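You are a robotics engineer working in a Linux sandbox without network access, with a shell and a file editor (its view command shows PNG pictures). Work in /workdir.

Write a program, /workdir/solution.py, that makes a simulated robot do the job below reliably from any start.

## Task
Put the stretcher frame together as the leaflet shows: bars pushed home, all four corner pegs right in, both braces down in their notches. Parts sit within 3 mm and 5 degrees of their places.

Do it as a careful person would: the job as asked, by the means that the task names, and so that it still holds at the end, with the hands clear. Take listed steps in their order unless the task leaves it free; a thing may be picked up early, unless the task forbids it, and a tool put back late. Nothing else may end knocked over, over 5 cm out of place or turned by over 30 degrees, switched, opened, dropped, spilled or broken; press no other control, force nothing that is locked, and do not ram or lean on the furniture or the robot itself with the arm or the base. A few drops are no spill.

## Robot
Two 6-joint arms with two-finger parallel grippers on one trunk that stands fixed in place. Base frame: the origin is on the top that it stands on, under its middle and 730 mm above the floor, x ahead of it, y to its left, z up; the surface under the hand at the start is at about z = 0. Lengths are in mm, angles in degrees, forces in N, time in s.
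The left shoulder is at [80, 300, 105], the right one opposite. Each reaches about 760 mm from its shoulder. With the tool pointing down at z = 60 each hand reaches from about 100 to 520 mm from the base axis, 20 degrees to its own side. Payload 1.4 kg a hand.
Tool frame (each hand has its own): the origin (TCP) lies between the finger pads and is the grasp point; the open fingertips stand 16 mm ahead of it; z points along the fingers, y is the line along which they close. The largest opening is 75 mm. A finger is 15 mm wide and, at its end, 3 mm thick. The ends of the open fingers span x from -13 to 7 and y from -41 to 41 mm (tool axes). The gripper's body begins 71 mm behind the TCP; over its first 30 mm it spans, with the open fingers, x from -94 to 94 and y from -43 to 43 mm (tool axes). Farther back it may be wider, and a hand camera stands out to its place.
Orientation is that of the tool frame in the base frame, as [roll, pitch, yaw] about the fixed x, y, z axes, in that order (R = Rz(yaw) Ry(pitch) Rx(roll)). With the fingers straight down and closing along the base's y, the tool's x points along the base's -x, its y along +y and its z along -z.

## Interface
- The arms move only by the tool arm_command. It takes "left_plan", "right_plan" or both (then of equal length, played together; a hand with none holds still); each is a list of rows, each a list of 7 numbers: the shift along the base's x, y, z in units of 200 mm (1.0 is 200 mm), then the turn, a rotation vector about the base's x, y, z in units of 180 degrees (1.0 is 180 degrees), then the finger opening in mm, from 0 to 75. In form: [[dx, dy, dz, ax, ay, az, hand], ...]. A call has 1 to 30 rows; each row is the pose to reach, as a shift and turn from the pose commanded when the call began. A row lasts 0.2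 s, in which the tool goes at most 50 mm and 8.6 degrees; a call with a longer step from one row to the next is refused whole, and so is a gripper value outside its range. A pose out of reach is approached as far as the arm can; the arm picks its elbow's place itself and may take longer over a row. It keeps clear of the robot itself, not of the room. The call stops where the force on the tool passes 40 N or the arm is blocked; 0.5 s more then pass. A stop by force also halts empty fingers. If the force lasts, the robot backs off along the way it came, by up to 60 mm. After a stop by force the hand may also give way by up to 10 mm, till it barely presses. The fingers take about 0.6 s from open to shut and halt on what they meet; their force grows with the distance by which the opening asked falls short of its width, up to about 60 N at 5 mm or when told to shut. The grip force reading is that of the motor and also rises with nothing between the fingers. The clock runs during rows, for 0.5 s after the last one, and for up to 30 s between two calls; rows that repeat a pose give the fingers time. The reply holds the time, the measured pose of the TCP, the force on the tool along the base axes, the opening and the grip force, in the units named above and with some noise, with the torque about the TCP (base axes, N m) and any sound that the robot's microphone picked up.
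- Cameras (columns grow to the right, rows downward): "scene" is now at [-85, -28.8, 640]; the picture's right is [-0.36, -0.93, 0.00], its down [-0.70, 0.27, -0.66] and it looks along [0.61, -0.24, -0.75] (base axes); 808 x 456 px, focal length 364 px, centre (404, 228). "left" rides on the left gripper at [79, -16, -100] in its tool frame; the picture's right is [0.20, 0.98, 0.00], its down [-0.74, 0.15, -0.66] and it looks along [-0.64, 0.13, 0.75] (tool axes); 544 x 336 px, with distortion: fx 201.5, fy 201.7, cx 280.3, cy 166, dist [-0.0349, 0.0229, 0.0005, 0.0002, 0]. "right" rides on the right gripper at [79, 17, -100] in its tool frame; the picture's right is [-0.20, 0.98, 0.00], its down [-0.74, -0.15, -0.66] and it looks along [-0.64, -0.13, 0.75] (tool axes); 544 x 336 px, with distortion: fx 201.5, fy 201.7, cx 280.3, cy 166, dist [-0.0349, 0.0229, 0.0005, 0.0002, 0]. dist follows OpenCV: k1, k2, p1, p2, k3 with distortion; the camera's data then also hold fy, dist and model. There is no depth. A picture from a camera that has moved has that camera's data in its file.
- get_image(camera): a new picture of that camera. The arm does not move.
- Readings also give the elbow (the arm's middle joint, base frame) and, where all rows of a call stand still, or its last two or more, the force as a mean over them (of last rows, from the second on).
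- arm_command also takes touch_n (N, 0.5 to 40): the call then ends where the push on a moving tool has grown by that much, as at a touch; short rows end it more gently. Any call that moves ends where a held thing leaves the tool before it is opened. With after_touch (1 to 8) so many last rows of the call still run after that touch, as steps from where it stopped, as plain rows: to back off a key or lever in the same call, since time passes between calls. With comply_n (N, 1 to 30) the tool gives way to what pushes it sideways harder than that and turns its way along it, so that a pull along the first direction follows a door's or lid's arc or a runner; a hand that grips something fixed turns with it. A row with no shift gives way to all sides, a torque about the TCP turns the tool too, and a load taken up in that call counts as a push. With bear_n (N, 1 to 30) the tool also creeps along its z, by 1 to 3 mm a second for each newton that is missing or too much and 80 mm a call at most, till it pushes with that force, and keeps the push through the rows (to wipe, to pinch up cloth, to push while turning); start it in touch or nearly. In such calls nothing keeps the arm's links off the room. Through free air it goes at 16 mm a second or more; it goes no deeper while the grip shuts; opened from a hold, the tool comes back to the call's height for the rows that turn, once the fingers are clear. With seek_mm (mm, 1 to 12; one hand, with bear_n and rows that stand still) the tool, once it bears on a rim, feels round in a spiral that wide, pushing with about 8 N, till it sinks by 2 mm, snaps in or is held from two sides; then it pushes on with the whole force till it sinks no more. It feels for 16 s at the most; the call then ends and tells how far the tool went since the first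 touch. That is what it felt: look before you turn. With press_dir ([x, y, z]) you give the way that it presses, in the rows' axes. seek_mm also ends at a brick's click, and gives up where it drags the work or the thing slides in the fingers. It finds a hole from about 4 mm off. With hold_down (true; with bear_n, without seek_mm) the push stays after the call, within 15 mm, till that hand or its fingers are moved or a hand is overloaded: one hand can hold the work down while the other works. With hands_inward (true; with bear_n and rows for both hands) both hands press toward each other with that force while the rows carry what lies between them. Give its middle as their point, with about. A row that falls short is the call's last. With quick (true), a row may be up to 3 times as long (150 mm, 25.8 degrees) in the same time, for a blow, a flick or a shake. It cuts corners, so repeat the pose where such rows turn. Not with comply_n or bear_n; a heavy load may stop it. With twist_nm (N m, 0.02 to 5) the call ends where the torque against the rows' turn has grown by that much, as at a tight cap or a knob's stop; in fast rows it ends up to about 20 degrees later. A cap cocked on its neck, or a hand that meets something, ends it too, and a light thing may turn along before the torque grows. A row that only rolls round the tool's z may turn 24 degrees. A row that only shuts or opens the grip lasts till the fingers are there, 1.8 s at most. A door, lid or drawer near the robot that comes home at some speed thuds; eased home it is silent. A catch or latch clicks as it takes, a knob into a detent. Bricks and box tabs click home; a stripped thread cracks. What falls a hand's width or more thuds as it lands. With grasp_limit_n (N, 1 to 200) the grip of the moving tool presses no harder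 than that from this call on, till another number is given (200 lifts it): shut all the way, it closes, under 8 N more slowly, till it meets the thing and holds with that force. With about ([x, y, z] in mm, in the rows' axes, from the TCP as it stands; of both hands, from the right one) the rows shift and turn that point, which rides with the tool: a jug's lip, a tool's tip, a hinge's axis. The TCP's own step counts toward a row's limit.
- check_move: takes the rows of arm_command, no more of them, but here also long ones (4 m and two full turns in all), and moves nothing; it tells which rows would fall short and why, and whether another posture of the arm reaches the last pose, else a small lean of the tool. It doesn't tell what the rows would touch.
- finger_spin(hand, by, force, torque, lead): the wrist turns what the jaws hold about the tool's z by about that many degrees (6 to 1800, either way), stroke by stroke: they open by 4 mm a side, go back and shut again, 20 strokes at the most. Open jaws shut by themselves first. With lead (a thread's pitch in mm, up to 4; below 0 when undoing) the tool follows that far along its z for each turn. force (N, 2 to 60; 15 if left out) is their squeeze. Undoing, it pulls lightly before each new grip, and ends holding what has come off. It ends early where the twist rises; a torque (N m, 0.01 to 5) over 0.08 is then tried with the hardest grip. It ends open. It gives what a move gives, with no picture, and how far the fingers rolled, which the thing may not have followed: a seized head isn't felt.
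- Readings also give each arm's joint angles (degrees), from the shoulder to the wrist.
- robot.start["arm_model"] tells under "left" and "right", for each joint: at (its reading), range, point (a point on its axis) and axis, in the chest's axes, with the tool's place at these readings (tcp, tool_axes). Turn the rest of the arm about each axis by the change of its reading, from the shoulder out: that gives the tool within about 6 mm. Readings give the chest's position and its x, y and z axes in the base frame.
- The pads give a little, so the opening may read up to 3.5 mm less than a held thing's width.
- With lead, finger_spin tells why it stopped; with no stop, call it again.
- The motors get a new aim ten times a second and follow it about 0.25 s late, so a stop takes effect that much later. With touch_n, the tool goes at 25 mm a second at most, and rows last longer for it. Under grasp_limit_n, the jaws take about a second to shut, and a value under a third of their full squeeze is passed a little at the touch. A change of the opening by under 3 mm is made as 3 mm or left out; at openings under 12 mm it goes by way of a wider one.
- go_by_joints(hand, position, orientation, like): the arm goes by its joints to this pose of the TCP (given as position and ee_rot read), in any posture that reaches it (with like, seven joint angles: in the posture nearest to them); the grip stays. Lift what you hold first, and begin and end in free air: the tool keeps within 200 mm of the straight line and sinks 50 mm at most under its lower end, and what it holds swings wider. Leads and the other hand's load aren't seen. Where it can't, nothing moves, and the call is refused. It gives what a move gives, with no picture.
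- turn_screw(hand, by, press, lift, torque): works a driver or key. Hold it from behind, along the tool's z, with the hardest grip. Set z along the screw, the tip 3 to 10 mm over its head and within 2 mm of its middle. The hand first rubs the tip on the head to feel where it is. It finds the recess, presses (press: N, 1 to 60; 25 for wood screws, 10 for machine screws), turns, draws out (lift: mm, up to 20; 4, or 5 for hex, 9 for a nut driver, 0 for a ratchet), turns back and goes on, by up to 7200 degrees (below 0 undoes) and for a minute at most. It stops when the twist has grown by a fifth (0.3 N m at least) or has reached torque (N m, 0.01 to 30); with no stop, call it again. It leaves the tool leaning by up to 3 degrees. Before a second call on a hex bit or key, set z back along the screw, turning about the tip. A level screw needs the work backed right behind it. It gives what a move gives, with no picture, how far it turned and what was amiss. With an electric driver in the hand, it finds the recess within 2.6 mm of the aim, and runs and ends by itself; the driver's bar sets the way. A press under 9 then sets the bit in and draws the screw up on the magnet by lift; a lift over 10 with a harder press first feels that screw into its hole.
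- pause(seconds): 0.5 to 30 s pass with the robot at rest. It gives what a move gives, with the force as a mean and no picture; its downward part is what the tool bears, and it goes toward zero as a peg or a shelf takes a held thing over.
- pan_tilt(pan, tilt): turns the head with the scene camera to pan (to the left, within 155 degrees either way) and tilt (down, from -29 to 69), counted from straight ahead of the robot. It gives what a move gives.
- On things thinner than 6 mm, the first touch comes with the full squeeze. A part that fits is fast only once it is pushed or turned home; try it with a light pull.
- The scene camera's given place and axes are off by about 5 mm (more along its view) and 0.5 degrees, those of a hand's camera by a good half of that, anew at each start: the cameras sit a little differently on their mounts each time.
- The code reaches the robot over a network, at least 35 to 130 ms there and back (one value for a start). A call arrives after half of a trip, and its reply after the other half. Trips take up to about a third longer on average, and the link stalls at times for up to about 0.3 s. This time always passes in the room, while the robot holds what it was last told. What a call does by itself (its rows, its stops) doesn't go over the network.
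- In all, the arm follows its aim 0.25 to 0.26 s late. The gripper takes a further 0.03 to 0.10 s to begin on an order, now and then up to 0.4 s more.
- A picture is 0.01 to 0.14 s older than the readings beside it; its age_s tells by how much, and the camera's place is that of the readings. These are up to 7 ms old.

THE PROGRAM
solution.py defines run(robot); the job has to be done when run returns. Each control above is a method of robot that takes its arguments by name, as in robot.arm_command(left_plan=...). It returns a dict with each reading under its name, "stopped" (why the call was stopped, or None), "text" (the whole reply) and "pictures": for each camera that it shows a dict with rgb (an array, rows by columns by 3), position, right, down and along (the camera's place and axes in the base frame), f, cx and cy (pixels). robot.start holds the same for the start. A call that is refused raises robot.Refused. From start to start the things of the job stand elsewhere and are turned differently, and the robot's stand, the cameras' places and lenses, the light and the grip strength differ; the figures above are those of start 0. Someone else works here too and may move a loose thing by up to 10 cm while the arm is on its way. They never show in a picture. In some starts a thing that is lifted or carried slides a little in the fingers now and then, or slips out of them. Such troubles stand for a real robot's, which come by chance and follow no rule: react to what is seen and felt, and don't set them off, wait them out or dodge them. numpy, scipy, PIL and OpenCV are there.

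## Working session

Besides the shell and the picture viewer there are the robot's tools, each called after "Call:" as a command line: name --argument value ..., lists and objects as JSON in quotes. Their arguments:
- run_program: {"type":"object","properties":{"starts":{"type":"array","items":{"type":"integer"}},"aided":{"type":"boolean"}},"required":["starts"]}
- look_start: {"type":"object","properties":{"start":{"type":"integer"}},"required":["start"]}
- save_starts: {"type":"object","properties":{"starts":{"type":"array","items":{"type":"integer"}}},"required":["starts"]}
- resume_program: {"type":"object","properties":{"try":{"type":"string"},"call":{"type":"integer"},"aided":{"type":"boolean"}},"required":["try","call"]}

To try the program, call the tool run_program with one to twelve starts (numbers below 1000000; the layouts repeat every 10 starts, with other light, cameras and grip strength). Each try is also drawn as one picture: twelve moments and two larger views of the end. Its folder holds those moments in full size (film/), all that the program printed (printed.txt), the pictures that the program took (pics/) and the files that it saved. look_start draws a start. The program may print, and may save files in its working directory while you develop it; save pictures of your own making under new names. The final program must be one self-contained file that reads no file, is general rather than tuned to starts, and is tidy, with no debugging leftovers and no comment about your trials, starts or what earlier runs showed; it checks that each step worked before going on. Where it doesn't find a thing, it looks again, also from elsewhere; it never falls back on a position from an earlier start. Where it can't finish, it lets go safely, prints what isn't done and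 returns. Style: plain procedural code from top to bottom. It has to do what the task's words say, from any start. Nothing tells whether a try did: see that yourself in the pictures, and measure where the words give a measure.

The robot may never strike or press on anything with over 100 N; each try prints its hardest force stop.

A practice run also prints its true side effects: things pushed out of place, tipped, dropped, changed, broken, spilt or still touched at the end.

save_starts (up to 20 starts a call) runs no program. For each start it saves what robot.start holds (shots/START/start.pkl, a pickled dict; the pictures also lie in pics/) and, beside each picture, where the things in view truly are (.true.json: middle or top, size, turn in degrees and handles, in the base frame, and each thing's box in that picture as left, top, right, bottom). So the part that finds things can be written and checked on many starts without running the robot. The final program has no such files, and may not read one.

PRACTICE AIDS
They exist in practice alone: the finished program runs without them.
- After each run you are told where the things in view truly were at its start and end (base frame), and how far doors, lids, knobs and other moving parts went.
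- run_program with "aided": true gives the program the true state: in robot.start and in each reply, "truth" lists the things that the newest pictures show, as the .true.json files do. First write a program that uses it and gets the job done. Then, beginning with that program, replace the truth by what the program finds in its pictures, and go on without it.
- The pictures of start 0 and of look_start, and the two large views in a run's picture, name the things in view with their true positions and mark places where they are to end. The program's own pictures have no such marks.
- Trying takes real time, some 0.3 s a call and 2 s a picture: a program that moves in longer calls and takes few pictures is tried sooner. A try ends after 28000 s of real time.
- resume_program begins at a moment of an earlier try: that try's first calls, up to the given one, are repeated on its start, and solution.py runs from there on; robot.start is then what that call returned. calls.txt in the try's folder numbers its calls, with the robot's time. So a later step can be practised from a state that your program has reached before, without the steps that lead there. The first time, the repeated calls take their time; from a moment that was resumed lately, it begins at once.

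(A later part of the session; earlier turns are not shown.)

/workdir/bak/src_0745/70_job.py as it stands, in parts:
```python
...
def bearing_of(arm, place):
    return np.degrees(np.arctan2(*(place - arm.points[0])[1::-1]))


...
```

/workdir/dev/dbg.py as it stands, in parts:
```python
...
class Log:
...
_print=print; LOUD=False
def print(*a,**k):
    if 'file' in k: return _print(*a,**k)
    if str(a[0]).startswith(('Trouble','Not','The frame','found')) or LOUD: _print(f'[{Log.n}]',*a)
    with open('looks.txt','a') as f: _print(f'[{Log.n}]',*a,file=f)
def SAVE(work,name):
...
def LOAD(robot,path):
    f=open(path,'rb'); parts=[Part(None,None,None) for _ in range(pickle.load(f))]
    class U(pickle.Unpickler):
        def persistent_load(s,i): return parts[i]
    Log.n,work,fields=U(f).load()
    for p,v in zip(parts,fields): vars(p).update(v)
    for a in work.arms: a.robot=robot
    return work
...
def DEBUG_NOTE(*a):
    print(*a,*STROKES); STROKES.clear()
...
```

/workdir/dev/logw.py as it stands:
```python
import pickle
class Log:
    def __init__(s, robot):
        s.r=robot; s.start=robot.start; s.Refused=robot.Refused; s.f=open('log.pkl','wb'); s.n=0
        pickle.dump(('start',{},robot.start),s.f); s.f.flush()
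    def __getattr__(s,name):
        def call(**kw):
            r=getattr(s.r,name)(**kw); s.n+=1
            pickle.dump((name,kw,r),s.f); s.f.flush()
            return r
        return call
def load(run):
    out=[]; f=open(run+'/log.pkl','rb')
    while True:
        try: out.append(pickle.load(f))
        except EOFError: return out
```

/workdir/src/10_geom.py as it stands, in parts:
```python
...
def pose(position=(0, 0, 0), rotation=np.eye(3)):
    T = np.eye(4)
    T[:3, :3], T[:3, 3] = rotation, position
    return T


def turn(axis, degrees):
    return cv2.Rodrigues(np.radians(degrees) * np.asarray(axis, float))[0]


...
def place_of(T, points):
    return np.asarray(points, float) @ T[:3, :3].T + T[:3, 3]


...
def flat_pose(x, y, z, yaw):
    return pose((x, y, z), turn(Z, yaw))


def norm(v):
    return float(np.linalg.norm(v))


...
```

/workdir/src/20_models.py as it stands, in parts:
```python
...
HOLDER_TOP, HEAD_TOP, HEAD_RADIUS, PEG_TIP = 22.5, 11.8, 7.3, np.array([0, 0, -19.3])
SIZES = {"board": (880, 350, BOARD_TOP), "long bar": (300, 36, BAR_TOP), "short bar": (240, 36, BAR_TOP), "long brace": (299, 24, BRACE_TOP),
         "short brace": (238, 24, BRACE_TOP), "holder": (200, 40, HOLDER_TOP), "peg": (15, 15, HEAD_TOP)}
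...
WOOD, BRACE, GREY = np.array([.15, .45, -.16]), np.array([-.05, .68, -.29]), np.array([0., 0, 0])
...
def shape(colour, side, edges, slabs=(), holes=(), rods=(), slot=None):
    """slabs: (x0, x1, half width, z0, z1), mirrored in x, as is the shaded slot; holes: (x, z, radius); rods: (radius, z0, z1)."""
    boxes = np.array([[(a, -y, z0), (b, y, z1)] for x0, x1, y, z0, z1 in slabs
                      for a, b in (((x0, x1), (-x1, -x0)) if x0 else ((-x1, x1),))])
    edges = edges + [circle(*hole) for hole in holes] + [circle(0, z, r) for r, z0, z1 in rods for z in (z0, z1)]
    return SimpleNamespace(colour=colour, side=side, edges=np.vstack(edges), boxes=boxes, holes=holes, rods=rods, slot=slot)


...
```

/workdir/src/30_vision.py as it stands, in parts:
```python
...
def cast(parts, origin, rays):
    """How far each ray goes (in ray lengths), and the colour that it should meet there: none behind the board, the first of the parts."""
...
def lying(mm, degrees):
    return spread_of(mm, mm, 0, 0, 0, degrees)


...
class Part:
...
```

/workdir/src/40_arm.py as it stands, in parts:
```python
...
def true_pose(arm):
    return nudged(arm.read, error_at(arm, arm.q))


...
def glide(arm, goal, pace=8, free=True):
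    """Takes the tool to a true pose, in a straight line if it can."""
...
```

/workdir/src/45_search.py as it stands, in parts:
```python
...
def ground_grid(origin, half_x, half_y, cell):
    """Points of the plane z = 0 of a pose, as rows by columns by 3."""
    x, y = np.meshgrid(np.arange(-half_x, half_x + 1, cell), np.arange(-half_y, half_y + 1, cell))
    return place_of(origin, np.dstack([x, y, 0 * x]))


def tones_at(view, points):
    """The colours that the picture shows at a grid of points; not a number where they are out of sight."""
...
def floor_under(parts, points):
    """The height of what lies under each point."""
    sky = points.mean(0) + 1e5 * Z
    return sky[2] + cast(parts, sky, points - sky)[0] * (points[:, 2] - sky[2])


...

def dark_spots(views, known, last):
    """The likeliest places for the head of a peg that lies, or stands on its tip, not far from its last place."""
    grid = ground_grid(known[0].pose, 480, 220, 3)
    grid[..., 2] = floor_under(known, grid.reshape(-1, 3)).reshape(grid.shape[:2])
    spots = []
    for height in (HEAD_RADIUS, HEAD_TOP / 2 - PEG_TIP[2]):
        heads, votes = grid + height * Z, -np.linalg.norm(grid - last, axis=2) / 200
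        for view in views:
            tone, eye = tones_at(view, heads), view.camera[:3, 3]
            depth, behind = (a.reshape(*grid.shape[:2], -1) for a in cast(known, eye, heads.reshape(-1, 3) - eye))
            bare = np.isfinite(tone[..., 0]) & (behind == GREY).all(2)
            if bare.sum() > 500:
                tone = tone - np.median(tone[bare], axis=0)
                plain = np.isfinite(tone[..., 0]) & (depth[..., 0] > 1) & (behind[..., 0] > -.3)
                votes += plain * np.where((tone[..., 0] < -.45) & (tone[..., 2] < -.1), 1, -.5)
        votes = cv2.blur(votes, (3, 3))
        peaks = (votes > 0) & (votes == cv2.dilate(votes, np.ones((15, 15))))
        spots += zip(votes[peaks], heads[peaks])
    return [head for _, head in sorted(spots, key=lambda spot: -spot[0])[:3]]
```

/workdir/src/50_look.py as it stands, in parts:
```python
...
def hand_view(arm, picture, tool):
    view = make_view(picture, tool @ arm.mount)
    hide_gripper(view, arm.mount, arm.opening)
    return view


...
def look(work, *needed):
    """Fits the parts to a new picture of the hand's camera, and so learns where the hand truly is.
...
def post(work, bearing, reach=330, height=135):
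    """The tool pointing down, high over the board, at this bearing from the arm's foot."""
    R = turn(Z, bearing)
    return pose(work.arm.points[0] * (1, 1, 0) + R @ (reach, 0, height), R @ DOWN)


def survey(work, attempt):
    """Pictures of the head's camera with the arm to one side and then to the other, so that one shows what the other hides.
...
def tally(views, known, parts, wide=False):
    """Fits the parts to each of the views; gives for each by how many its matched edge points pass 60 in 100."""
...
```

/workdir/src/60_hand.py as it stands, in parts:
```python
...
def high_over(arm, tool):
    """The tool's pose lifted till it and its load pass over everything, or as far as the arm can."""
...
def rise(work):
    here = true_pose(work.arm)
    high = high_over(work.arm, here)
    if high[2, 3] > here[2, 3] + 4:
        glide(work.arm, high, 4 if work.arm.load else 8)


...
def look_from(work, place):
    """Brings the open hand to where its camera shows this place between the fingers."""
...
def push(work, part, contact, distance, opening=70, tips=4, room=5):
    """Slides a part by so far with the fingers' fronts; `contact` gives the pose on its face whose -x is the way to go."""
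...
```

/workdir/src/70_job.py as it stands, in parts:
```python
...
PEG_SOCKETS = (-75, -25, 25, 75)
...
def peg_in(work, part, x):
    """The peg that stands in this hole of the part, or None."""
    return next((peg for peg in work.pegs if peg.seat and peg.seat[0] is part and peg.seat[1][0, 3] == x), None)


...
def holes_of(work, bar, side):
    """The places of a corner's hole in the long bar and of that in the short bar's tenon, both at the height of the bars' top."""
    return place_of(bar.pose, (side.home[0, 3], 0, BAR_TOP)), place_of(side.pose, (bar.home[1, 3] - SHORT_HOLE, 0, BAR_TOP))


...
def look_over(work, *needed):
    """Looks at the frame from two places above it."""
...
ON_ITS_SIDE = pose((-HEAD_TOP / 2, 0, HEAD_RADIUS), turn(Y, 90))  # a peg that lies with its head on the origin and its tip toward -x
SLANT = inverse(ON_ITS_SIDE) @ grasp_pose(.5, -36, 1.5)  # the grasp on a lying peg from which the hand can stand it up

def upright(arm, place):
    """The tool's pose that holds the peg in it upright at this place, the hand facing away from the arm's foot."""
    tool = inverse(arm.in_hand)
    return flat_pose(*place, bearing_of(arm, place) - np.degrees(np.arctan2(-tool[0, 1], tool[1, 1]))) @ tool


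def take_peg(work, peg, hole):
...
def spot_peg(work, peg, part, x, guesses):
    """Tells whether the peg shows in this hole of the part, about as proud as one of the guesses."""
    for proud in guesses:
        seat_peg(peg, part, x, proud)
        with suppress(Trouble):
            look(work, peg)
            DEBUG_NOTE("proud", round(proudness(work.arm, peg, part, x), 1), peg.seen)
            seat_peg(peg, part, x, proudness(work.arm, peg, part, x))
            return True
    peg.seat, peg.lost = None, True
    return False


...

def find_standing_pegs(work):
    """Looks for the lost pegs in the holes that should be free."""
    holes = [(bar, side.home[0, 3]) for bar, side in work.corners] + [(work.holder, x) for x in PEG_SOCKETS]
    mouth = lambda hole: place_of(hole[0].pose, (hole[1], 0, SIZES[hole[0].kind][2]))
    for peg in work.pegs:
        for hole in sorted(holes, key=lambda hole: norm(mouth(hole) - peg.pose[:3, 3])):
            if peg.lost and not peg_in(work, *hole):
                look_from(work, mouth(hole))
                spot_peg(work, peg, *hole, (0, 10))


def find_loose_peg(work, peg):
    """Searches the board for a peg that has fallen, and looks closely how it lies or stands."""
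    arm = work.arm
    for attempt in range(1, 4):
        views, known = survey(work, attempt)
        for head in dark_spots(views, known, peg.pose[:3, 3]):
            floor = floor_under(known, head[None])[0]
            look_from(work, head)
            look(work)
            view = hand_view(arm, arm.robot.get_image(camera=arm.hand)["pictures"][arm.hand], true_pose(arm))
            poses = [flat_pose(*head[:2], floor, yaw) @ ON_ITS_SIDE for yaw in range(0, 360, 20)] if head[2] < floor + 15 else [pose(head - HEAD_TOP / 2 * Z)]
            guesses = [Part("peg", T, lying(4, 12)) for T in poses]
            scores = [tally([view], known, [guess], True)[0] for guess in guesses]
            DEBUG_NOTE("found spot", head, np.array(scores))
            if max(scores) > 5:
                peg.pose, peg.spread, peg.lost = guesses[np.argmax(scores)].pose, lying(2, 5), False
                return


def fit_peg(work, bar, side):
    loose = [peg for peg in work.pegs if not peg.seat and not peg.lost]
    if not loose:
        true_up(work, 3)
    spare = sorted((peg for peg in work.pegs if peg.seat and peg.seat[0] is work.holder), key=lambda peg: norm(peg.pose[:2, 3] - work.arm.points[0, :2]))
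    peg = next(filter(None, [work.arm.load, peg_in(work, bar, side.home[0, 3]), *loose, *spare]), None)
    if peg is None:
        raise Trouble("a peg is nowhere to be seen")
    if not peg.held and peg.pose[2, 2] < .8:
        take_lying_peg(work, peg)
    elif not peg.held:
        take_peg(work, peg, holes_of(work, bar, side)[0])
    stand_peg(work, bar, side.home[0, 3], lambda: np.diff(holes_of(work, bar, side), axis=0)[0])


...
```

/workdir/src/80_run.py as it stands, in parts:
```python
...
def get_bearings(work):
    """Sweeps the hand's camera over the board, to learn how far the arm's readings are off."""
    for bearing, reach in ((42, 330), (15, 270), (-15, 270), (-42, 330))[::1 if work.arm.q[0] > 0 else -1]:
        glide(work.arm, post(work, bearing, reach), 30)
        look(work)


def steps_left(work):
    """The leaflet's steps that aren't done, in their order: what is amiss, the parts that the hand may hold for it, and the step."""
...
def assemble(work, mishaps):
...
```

Call:
resume_program --try "033_start78" --call 612

```text
start 78: the program crashed; ended at 1104 s after 68 calls; force stops 0; side effects: none; picture: runs/042_start78/film.png
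truly, at the start (base frame, mm): long stretcher bar middle [296.0, -297.0, 23.0], turned 90.0 degrees; long stretcher bar middle [424.0, -671.0, 23.0], turned -179.0 degrees; short stretcher bar middle [433.0, -521.0, 23.0], turned 88.0 degrees; short stretcher bar middle [410.0, -71.0, 23.0], turned 92.0 degrees; short cross brace middle [424.0, -596.0, 18.0], turned -180.0 degrees; long cross brace middle [419.0, 4.0, 18.0], turned -180.0 degrees; corner peg middle [503.0, 89.0, 32.0], turned 90.0 degrees; corner peg middle [453.0, 89.0, 32.0], turned 90.0 degrees; corner peg middle [403.0, 89.0, 32.0], turned 90.0 degrees; corner peg middle [353.0, 88.0, 32.0], turned 90.0 degrees; leaflet middle [65.0, -634.0, 133.0], turned 94.0 degrees; peg holder middle [428.0, 89.0, 24.0], turned 90.0 degrees; work board middle [421.0, -296.0, 6.0], turned 90.0 degrees
truly, at the end (base frame, mm): long stretcher bar middle [275.0, -296.0, 23.0], turned 90.0 degrees; long stretcher bar middle [478.0, -296.0, 23.0], turned 90.0 degrees; short stretcher bar middle [377.0, -428.0, 23.0], turned 90.0 degrees; short stretcher bar middle [376.0, -164.0, 23.0], turned 90.0 degrees; short cross brace middle [424.0, -596.0, 18.0], turned -180.0 degrees; long cross brace middle [419.0, 4.0, 18.0], turned -180.0 degrees; corner peg middle [477.0, -163.0, 30.0], turned 64.0 degrees; corner peg middle [276.0, -427.0, 30.0], turned 14.0 degrees; corner peg middle [274.0, -164.0, 30.0], turned 74.0 degrees; work board middle [421.0, -296.0, 6.0], turned 90.0 degrees; peg holder middle [428.0, 90.0, 24.0], turned 92.0 degrees; leaflet middle [65.0, -634.0, 133.0], turned 94.0 degrees
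[625] found spot [236.6  27.3   7.3] [-11.  -12.6 -15.9 -14.3  -7.9  -8.3  -9.7  -8.3  -5.6  -6.4  -7.8  -9.3  -6.8 -10.1  -6.8 -11.3 -11.5 -13.4]
[629] found spot [236.8   0.3   7.3] [-10.7 -13.3 -14.8 -13.3  -7.1  -9.7  -9.9  -6.   -8.4  -5.9  -7.3  -9.9  -7.3  -6.   -6.  -10.6 -11.9 -13.9]
[633] found spot [236.2  78.3   7.3] [-11.  -12.4 -15.8 -14.7  -6.4  -8.5  -9.8  -8.8  -9.3  -6.2  -6.7 -10.3  -8.6  -4.6  -5.3 -10.3 -13.7 -15. ]
[647] found spot [235.8 132.3   7.3] [-11.6 -13.4 -16.  -14.2  -7.5  -8.9  -6.1  -9.4 -12.9  -6.8  -7.7  -9.3  -9.3  -8.8  -7.8  -9.4 -13.1 -14.3]
[651] found spot [236.1  90.3   7.3] [-12.3 -12.7 -16.8 -12.7  -5.2  -8.1  -5.4  -3.9  -5.3  -5.1  -5.5  -9.3  -9.2  -2.7  -2.8  -5.9 -12.6 -10.6]
[654] found spot [236.5  42.3   7.3] [-11.4 -13.3 -15.3 -11.8  -7.8  -8.8  -8.5  -5.   -5.4  -5.7  -6.1  -9.8  -6.1  -3.1  -2.7  -9.3 -10.9 -10.8]
[667] found spot [233.   99.2   7.3] [-10.7 -11.  -14.8 -12.3  -5.9  -9.1  -7.3  -6.7  -6.1  -5.9  -7.8 -10.5  -9.1  -9.1  -1.8 -13.1 -16.1 -12.9]
[671] found spot [233.4  57.2   7.3] [-12.3 -13.5 -14.3 -14.7  -8.2  -8.4  -7.5  -5.7  -7.5  -5.7  -7.  -10.8  -7.9  -8.4  -5.9 -12.5 -14.1 -14.9]
[675] found spot [233.8  -2.7   7.3] [-11.  -14.2 -14.8 -14.2  -7.9  -9.6  -9.3  -7.7  -6.2  -6.9  -6.7  -8.6  -9.4 -10.3  -7.5 -14.7 -14.6 -12.3]
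[680] frame A [ 271.5 -286.7  -89.7] S0 [0.03, -0.42, -0.36] S1 [-0.21, -1.0, -0.39] B [1.53, 0.08, -0.05]
[680] gaps [0.2 0.5 0.3 0.2] [ 0.   0.2 -0.2  0.2] 1.5
Traceback (most recent call last):
  File "solution.py", line 2025, in run
    steps=steps_left(work); steps[0][2](work,*steps[0][3:])
                            ~~~~~~~~~~~^^^^^^^^^^^^^^^^^^^^
  File "solution.py", line 1669, in fit_peg
    raise Trouble("a peg is nowhere to be seen")
<run_path>.Trouble: a peg is nowhere to be seen
```

```bash
cd /workdir && cat > dev/e13.py <<'E'

CK='__CK__'
LOUD=False
def run(robot):
    robot=Log(robot); work=LOAD(robot,CK); arm=work.arm
    look_over(work)
    lasts=[]
    for k,(share,corner) in enumerate(((.25,0),(.45,1),(.65,2),(.85,3))):
        peg=work.pegs[k]; hole=holes_of(work,*work.corners[corner])[0]
        take_peg(work,peg,hole)
        rise(work)
        class Dropper:
            Refused=robot.Refused
            def arm_command(s,right_plan):
                for row in right_plan[int(share*(len(right_plan)-4)):]: row[6]=30.
                return robot.arm_command(right_plan=right_plan)
        arm.robot=Dropper()
        glide(arm,high_over(arm,upright(arm,hole-PEG_TIP)),25)
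        arm.robot=robot; arm.grip=30.
        peg.pose=true_pose(arm)@arm.in_hand; peg.held=False; peg.lost=True; arm.load=None
        robot.pause(seconds=3)
        glide(arm,post(work,-42),25)
        t=robot.get_image(camera='scene')['truth']; t=t['things'] if isinstance(t,dict) else t
        _print('  ',peg.pose[:3,3],[(x['centre'],x['yaw'],x['tilt']) for x in t if x['name']=='corner peg'])
    get_bearings(work)
    SAVE(work,str(Log.n))
    out=[]
    for attempt in (1,2,3):
        views,known=survey(work,attempt)
        out.append(([{k:v for k,v in vars(view).items() if k not in('debug','light','rgb')} for view in views],[(p.kind,p.pose) for p in known]))
    pickle.dump((out,t,[p.pose for p in work.pegs]),open('surveys.pkl','wb'))
E
./mkr e13 031_start64 181
```

```text
(no output)
```

Call:
resume_program --try "031_start64" --call 181 --aided true

```text
start 64: the program ran to its end; ended at 522 s after 166 calls; force stops 0; side effects: none; picture: runs/043_start64/film.png
truly, at the start (base frame, mm): long stretcher bar middle [250.0, -305.0, 23.0], turned 90.0 degrees; long stretcher bar middle [375.0, -680.0, 23.0], turned -179.0 degrees; short stretcher bar middle [385.0, -530.0, 23.0], turned 88.0 degrees; short stretcher bar middle [365.0, -80.0, 23.0], turned 92.0 degrees; short cross brace middle [375.0, -605.0, 18.0], turned 180.0 degrees; long cross brace middle [375.0, -5.0, 18.0], turned 180.0 degrees; corner peg middle [460.0, 80.0, 32.0], turned 90.0 degrees; corner peg middle [410.0, 80.0, 32.0], turned 90.0 degrees; corner peg middle [360.0, 80.0, 32.0], turned 90.0 degrees; corner peg middle [310.0, 80.0, 32.0], turned 90.0 degrees; work board middle [375.0, -305.0, 6.0], turned 90.0 degrees; peg holder middle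 [385.0, 80.0, 24.0], turned 90.0 degrees
truly, at the end (base frame, mm): long stretcher bar middle [250.0, -305.0, 23.0], turned 90.0 degrees; long stretcher bar middle [454.0, -305.0, 23.0], turned 90.0 degrees; short stretcher bar middle [352.0, -437.0, 23.0], turned 90.0 degrees; short stretcher bar middle [352.0, -172.0, 23.0], turned 90.0 degrees; short cross brace middle [375.0, -605.0, 18.0], turned 180.0 degrees; long cross brace middle [375.0, -5.0, 18.0], turned 180.0 degrees; corner peg middle [400.0, 14.0, 20.0], turned 94.0 degrees; corner peg middle [227.0, -55.0, 20.0], turned -33.0 degrees; corner peg middle [446.0, -103.0, 28.0], turned 23.0 degrees; corner peg middle [381.0, -373.0, 20.0], turned -55.0 degrees; work board middle [375.0, -305.0, 6.0], turned 90.0 degrees; peg holder middle [389.0, 80.0, 24.0], turned 90.0 degrees; leaflet middle [23.0, -642.0, 133.0], turned 96.0 degrees
   [ 246.9 -178.2   79.1] [([400.0, 14.0, 20.0], 93.0, 92), ([412.0, 80.0, 32.0], 90.0, 0), ([362.0, 80.0, 32.0], 90.0, 0), ([312.0, 80.0, 32.0], 90.0, 0)]
   [ 250.9 -444.3   80.5] [([400.0, 14.0, 20.0], 93.0, 92), ([227.0, -55.0, 20.0], -33.0, 92), ([364.0, 80.0, 32.0], 90.0, 0), ([314.0, 80.0, 32.0], 90.0, 0)]
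   [ 454.3 -181.    80.1] [([400.0, 14.0, 20.0], 93.0, 92), ([227.0, -55.0, 20.0], -33.0, 92), ([446.0, -103.0, 28.0], 23.0, 180), ([314.0, 81.0, 32.0], 90.0, 0)]
   [ 451.7 -446.    79.7] [([400.0, 14.0, 20.0], 94.0, 92), ([227.0, -55.0, 20.0], -33.0, 92), ([446.0, -103.0, 28.0], 23.0, 180), ([381.0, -373.0, 20.0], -55.0, 92)]
```

```bash
cd /workdir && for r in 024_start41 024_start48 029_start53 031_start45 033_start72 033_start73 033_start80 033_start81; do echo $r; grep -E "STEP|slipped" runs/$r/looks.txt | grep -B1 slipped; done; ls runs/043_start64
```

```text
024_start41
[21] STEP a short bar isn't home
[33] Trouble: the right arm stopped: what it held has slipped out
024_start48
[608] STEP the short brace isn't down
[634] Trouble: the right arm stopped: what it held has slipped out
029_start53
031_start45
[45] STEP a short bar isn't home
[66] Trouble: the right arm stopped: what it held has slipped out
033_start72
[559] STEP the long brace isn't down
[586] Trouble: the right arm stopped: what it held has slipped out
033_start73
[159] STEP the second long bar isn't home
[171] Trouble: the right arm stopped: what it held has slipped out
033_start80
[108] STEP a short bar isn't home
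[123] Trouble: the right arm stopped: what it held has slipped out
033_start81
[68] STEP a short bar isn't home
[79] Trouble: the right arm stopped: what it held has slipped out
calls.txt
ck_317.pkl
film
film.png
log.pkl
looks.pkl
looks.txt
ov
pics
printed.txt
solution.py
surveys.pkl
```

```bash
cd /workdir && cat > dev/t39.py <<'E'
import sys,time; sys.path.insert(0,'/workdir/dev')
from dv import *
out,t,lasts=pickle.load(open('runs/043_start64/surveys.pkl','rb'))
truth=[x['centre'] for x in t if x['name']=='corner peg']; print(truth)
for views,known in out:
    views=[SimpleNamespace(**v) for v in views]; known=[Part(k,T,None) for k,T in known]
    t0=time.time()
    print([h.round().tolist() for h in dark_spots(views,known,np.array([350,-200,20]))],time.time()-t0)
E
sed -i 's/\[:3\]\]$/[:N]]/' /dev/null; python3 dev/t39.py
```

```text
[[400.0, 14.0, 20.0], [227.0, -55.0, 20.0], [446.0, -103.0, 28.0], [381.0, -373.0, 20.0]]
[[444.0, -111.0, 19.0], [220.0, -69.0, 19.0], [388.0, 3.0, 19.0]] 3.6521334648132324
[[384.0, -372.0, 19.0], [388.0, 6.0, 19.0], [444.0, -111.0, 19.0]] 3.831439733505249
[[441.0, -111.0, 19.0], [220.0, -69.0, 19.0], [406.0, 6.0, 19.0]] 3.848689079284668sed: couldn't edit /dev/null: not a regular file
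```

```bash
cd /workdir && python3 - <<'E'
p='src/45_search.py'; s=open(p).read()
a=s.index('def dark_spots')
s=s[:a]+'''def dark_spots(views, known, last):
    """The likeliest places for the head of a fallen peg, not far from its last place."""
    heads = ground_grid(known[0].pose, 480, 220, 3)
    heads[..., 2] = floor_under(known, heads.reshape(-1, 3)).reshape(heads.shape[:2]) + HEAD_RADIUS
    votes = np.zeros(heads.shape[:2])
    for view in views:
        tone, eye = tones_at(view, heads), view.camera[:3, 3]
        depth, behind = (a.reshape(*votes.shape, -1) for a in cast(known, eye, heads.reshape(-1, 3) - eye))
        bare = np.isfinite(tone[..., 0]) & (behind == GREY).all(2)
        if bare.sum() > 500:
            tone = tone - np.median(tone[bare], axis=0)
            dark = ((tone[..., 0] < -.45) & (tone[..., 2] < -.1)).astype(np.uint8)
            stripes = sum(cv2.morphologyEx(cv2.dilate(dark, np.ones((3, 3))), cv2.MORPH_OPEN, np.ones(line)) for line in ((1, 19), (19, 1)))
            plain = np.isfinite(tone[..., 0]) & (depth[..., 0] > 1) & (behind[..., 0] > -.3) & (stripes == 0)
            votes += plain * (1.5 * dark - .5)
    votes = cv2.blur(votes, (3, 3)) - np.linalg.norm(heads - last, axis=2) / 300
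    peaks = (votes > 0) & (votes == cv2.dilate(votes, np.ones((15, 15))))
    return heads[peaks][np.argsort(-votes[peaks])[:3]]
'''
open(p,'w').write(s)
p='src/70_job.py'; s=open(p).read()
a=s.index('def find_standing_pegs'); b=s.index('def fit_peg')
s=s[:a]+'''def spot_fallen_peg(work, peg, head):
    """Tells whether the peg lies, or stands on its head, with its head about here."""
    arm, known = work.arm, [part for part in work.parts if not part.lost]
    look_from(work, head)
    look(work)
    view = hand_view(arm, arm.robot.get_image(camera=arm.hand)["pictures"][arm.hand], true_pose(arm))
    poses = [turn_about @ ON_ITS_SIDE for yaw in range(0, 360, 20) for turn_about in [pose(rotation=turn(Z, yaw))]] + [ON_ITS_HEAD]
    guesses = [Part("peg", pose(head - HEAD_RADIUS * Z) @ T, lying(4, 12)) for T in poses]
    scores = [tally([view], known, [guess], True)[0] for guess in guesses]
    DEBUG_NOTE("found spot", head, np.array(scores))
    if max(scores) > 5:
        peg.pose, peg.spread, peg.lost = guesses[np.argmax(scores)].pose, lying(2, 5), False
    return not peg.lost


def find_peg(work, peg):
    """Looks for a lost peg in the holes that should be free, and then over the board."""
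    holes = [(bar, side.home[0, 3]) for bar, side in work.corners] + [(work.holder, x) for x in PEG_SOCKETS]
    mouth = lambda hole: place_of(hole[0].pose, (hole[1], 0, SIZES[hole[0].kind][2]))
    for hole in sorted(holes, key=lambda hole: norm(mouth(hole) - peg.pose[:3, 3])):
        if not peg_in(work, *hole):
            look_from(work, mouth(hole))
            if spot_peg(work, peg, *hole, (0, 10)):
                return
    for attempt in range(1, 4):
        if any(spot_fallen_peg(work, peg, head) for head in dark_spots(*survey(work, attempt), peg.pose[:3, 3])):
            return


def topple(work, peg):
    """Tips over a peg that stands on its head."""
    push(work, peg, lambda: flat_pose(*place_of(peg.pose, -10 * Z), bearing_of(work.arm, peg.pose[:3, 3])) @ pose(3.5 * X), 20, 0)
    peg.lost = True
    find_peg(work, peg)


'''+s[b:]
s=s.replace('''    poses = [turn_about @ ON_ITS_SIDE for yaw in range(0, 360, 20) for turn_about in [pose(rotation=turn(Z, yaw))]] + [ON_ITS_HEAD]''','''    poses = [flat_pose(0, 0, 0, yaw) @ ON_ITS_SIDE for yaw in range(0, 360, 20)] + [ON_ITS_HEAD]''')
s=s.replace('''SLANT = inverse''','''ON_ITS_HEAD = pose(HEAD_TOP * Z, turn(Y, 180))
SLANT = inverse''')
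s=s.replace('''    """Tells whether the peg shows in this hole of the part, about as proud as one of the guesses."""
''','''    """Tells whether the peg shows in this hole of the part, about as proud as one of the guesses."""
    last = peg.pose
''')
s=s.replace("    peg.seat, peg.lost = None, True\n    return False","    peg.pose, peg.seat, peg.lost = last, None, True\n    return False")
s=s.replace('''    if not peg.held and peg.pose[2, 2] < .8:
        take_lying_peg''','''    if not peg.held and peg.pose[2, 2] < -.8:
        return topple(work, peg)
    if not peg.held and peg.pose[2, 2] < .8:
        take_lying_peg''')
open(p,'w').write(s)
p='src/80_run.py'; s=open(p).read()
s=s.replace('''        find_standing_pegs(work)
''','').replace("find_loose_peg(work, peg)","find_peg(work, peg)")
open(p,'w').write(s)
E
python3 dev/t39.py; cat dev/e5.py
cat > dev/e15.py <<'E'

CK='__CK__'
LOUD=True
def run(robot):
    robot=Log(robot); work=LOAD(robot,CK)
    for peg in work.pegs:
        if peg.lost:
            for attempt in range(1, 4):
                if any(spot_fallen_peg(work, peg, head) for head in dark_spots(*survey(work, attempt), np.array([350,-200,20]))): break
    work.braces_=work.braces
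    global fit_short_brace
    def fit_short_brace(*a): raise SystemExit
    try: assemble(work,5)
    except SystemExit: pass
    print('left',[s[0] for s in steps_left(work)]); robot.get_image(camera='scene')
E
./mkr e15 043_start64 317
```

```text
[[400.0, 14.0, 20.0], [227.0, -55.0, 20.0], [446.0, -103.0, 28.0], [381.0, -373.0, 20.0]]
[[444.0, -111.0, 19.0], [220.0, -69.0, 19.0], [394.0, 12.0, 19.0]] 1.9256372451782227
[[384.0, -372.0, 19.0], [394.0, 12.0, 19.0], [444.0, -111.0, 19.0]] 2.098198175430298
[[441.0, -111.0, 19.0], [220.0, -69.0, 19.0], [384.0, -372.0, 19.0]] 2.0982584953308105

CK='__CK__'
LOUD=True
def run(robot):
    robot=Log(robot); work=LOAD(robot,CK)
    assemble(work, mishaps=1)
    print('left',[s[0] for s in steps_left(work)]); robot.get_image(camera='scene')
```

Call:
resume_program --try "043_start64" --call 317

```text
start 64: the program ran to its end; ended at 790 s after 193 calls; force stops 0; side effects: str peg2 is still touched; picture: runs/044_start64/film.png
truly, at the start (base frame, mm): long stretcher bar middle [250.0, -305.0, 23.0], turned 90.0 degrees; long stretcher bar middle [375.0, -680.0, 23.0], turned -179.0 degrees; short stretcher bar middle [385.0, -530.0, 23.0], turned 88.0 degrees; short stretcher bar middle [365.0, -80.0, 23.0], turned 92.0 degrees; short cross brace middle [375.0, -605.0, 18.0], turned 180.0 degrees; long cross brace middle [375.0, -5.0, 18.0], turned 180.0 degrees; corner peg middle [460.0, 80.0, 32.0], turned 90.0 degrees; corner peg middle [410.0, 80.0, 32.0], turned 90.0 degrees; corner peg middle [360.0, 80.0, 32.0], turned 90.0 degrees; corner peg middle [310.0, 80.0, 32.0], turned 90.0 degrees; work board middle [375.0, -305.0, 6.0], turned 90.0 degrees; peg holder middle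 [385.0, 80.0, 24.0], turned 90.0 degrees
truly, at the end (base frame, mm): long stretcher bar middle [250.0, -305.0, 23.0], turned 90.0 degrees; long stretcher bar middle [454.0, -305.0, 23.0], turned 90.0 degrees; short stretcher bar middle [352.0, -437.0, 23.0], turned 90.0 degrees; short stretcher bar middle [352.0, -172.0, 23.0], turned 90.0 degrees; short cross brace middle [375.0, -605.0, 18.0], turned 180.0 degrees; long cross brace middle [375.0, -5.0, 18.0], turned 180.0 degrees; corner peg middle [400.0, 14.0, 20.0], turned 94.0 degrees; corner peg middle [227.0, -55.0, 20.0], turned -33.0 degrees; corner peg middle [426.0, -117.0, 78.0], turned -47.0 degrees; peg holder middle [389.0, 80.0, 24.0], turned 90.0 degrees; work board middle [375.0, -305.0, 6.0], turned 90.0 degrees
[330] found spot [ 444.4 -111.3   19.3] [ -4.   -0.6  -2.4 -10.5  -9.8 -10.8  -8.2  -5.5  -7.6   4.6   4.6   4.6  -5.2  -7.8  -6.4 -12.4  -8.4  -6.8  13.6]
[343] found spot [219.6 -68.5  19.3] [ -3.2  -6.2  -5.6  -3.4  -0.7  -6.3 -11.   -6.8  -3.8  -2.4  -9.   11.   11.6  11.6  -5.2  -9.8  -2.9  -2.1  -3.2]
[356] found spot [390.9  11.9  19.3] [ -0.7  -3.   -3.1  -3.7  -0.4  -2.3  -5.3  -1.5  -4.4   2.5   4.   -8.4  -6.6  -9.6  -8.2 -10.6 -14.1 -13.8  -8.4]
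[359] found spot [ 383.5 -375.1   19.3] [ -7.8  11.5  11.1  10.9  -8.9  -8.8  -7.6   0.   -6.4  -8.   -8.2  -2.2  -4.2 -12.3  -9.8  -9.3  -1.8  -6.8  -8.4]
[372] found spot [390.9  11.9  19.3] [ -3.8   0.2  -4.4  -3.1   1.    1.1  -5.9  -0.7  -3.9   3.9   4.   -5.9  -7.9  -6.4  -8.5 -12.4 -10.7 -12.5  -5.6]
[375] found spot [ 443.7 -318.3   28.8] [-16.6 -11.6 -13.9 -15.8  -7.6  -5.4  -5.6  -7.2  -7.  -13.4 -10.6 -12.2 -14.4  -6.6  -6.2 -10.6 -14.2 -15.8  -8.4]
[378] found spot [ 195.  -224.4    7.3] [-16.2 -16.1 -18.1 -18.9 -12.4 -13.7 -12.5 -10.3  -9.2 -10.8 -10.7 -13.1 -10.  -11.7 -13.  -18.8 -16.5 -13.4 -21.8]
[391] found spot [390.9  11.9  19.3] [ -5.5  -5.7  -4.4  -3.6   0.   -2.   -3.   -3.4  -4.3   5.8  -3.5  -8.1 -10.   -6.4  -6.7 -10.6 -11.1 -11.3  -5.4]
[401] Trouble: the hand doesn't get to where it should
[472] found spot [ 429.4 -117.2   19.3] [ -6.4  10.    9.6  10.2 -13.7  -8.2  -6.5  -4.8  -4.8  -5.6  -0.6  -2.  -10.2  -9.4  -8.   -5.4  -5.7  -8.3  -6.8]
[472] Trouble: a corner peg isn't in
[503] Trouble: the arm can't reach [ 241. -185.   58.]
[505] Trouble: the arm can't reach [ 241. -185.   58.]
[507] Trouble: the arm can't reach [ 241. -185.   58.]
[509] Trouble: the arm can't reach [ 241. -185.   58.]
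[509] left ["a corner peg isn't in", "a corner peg isn't in", "a corner peg isn't in", "a corner peg isn't in", "the short brace isn't down", "the long brace isn't down"]
```

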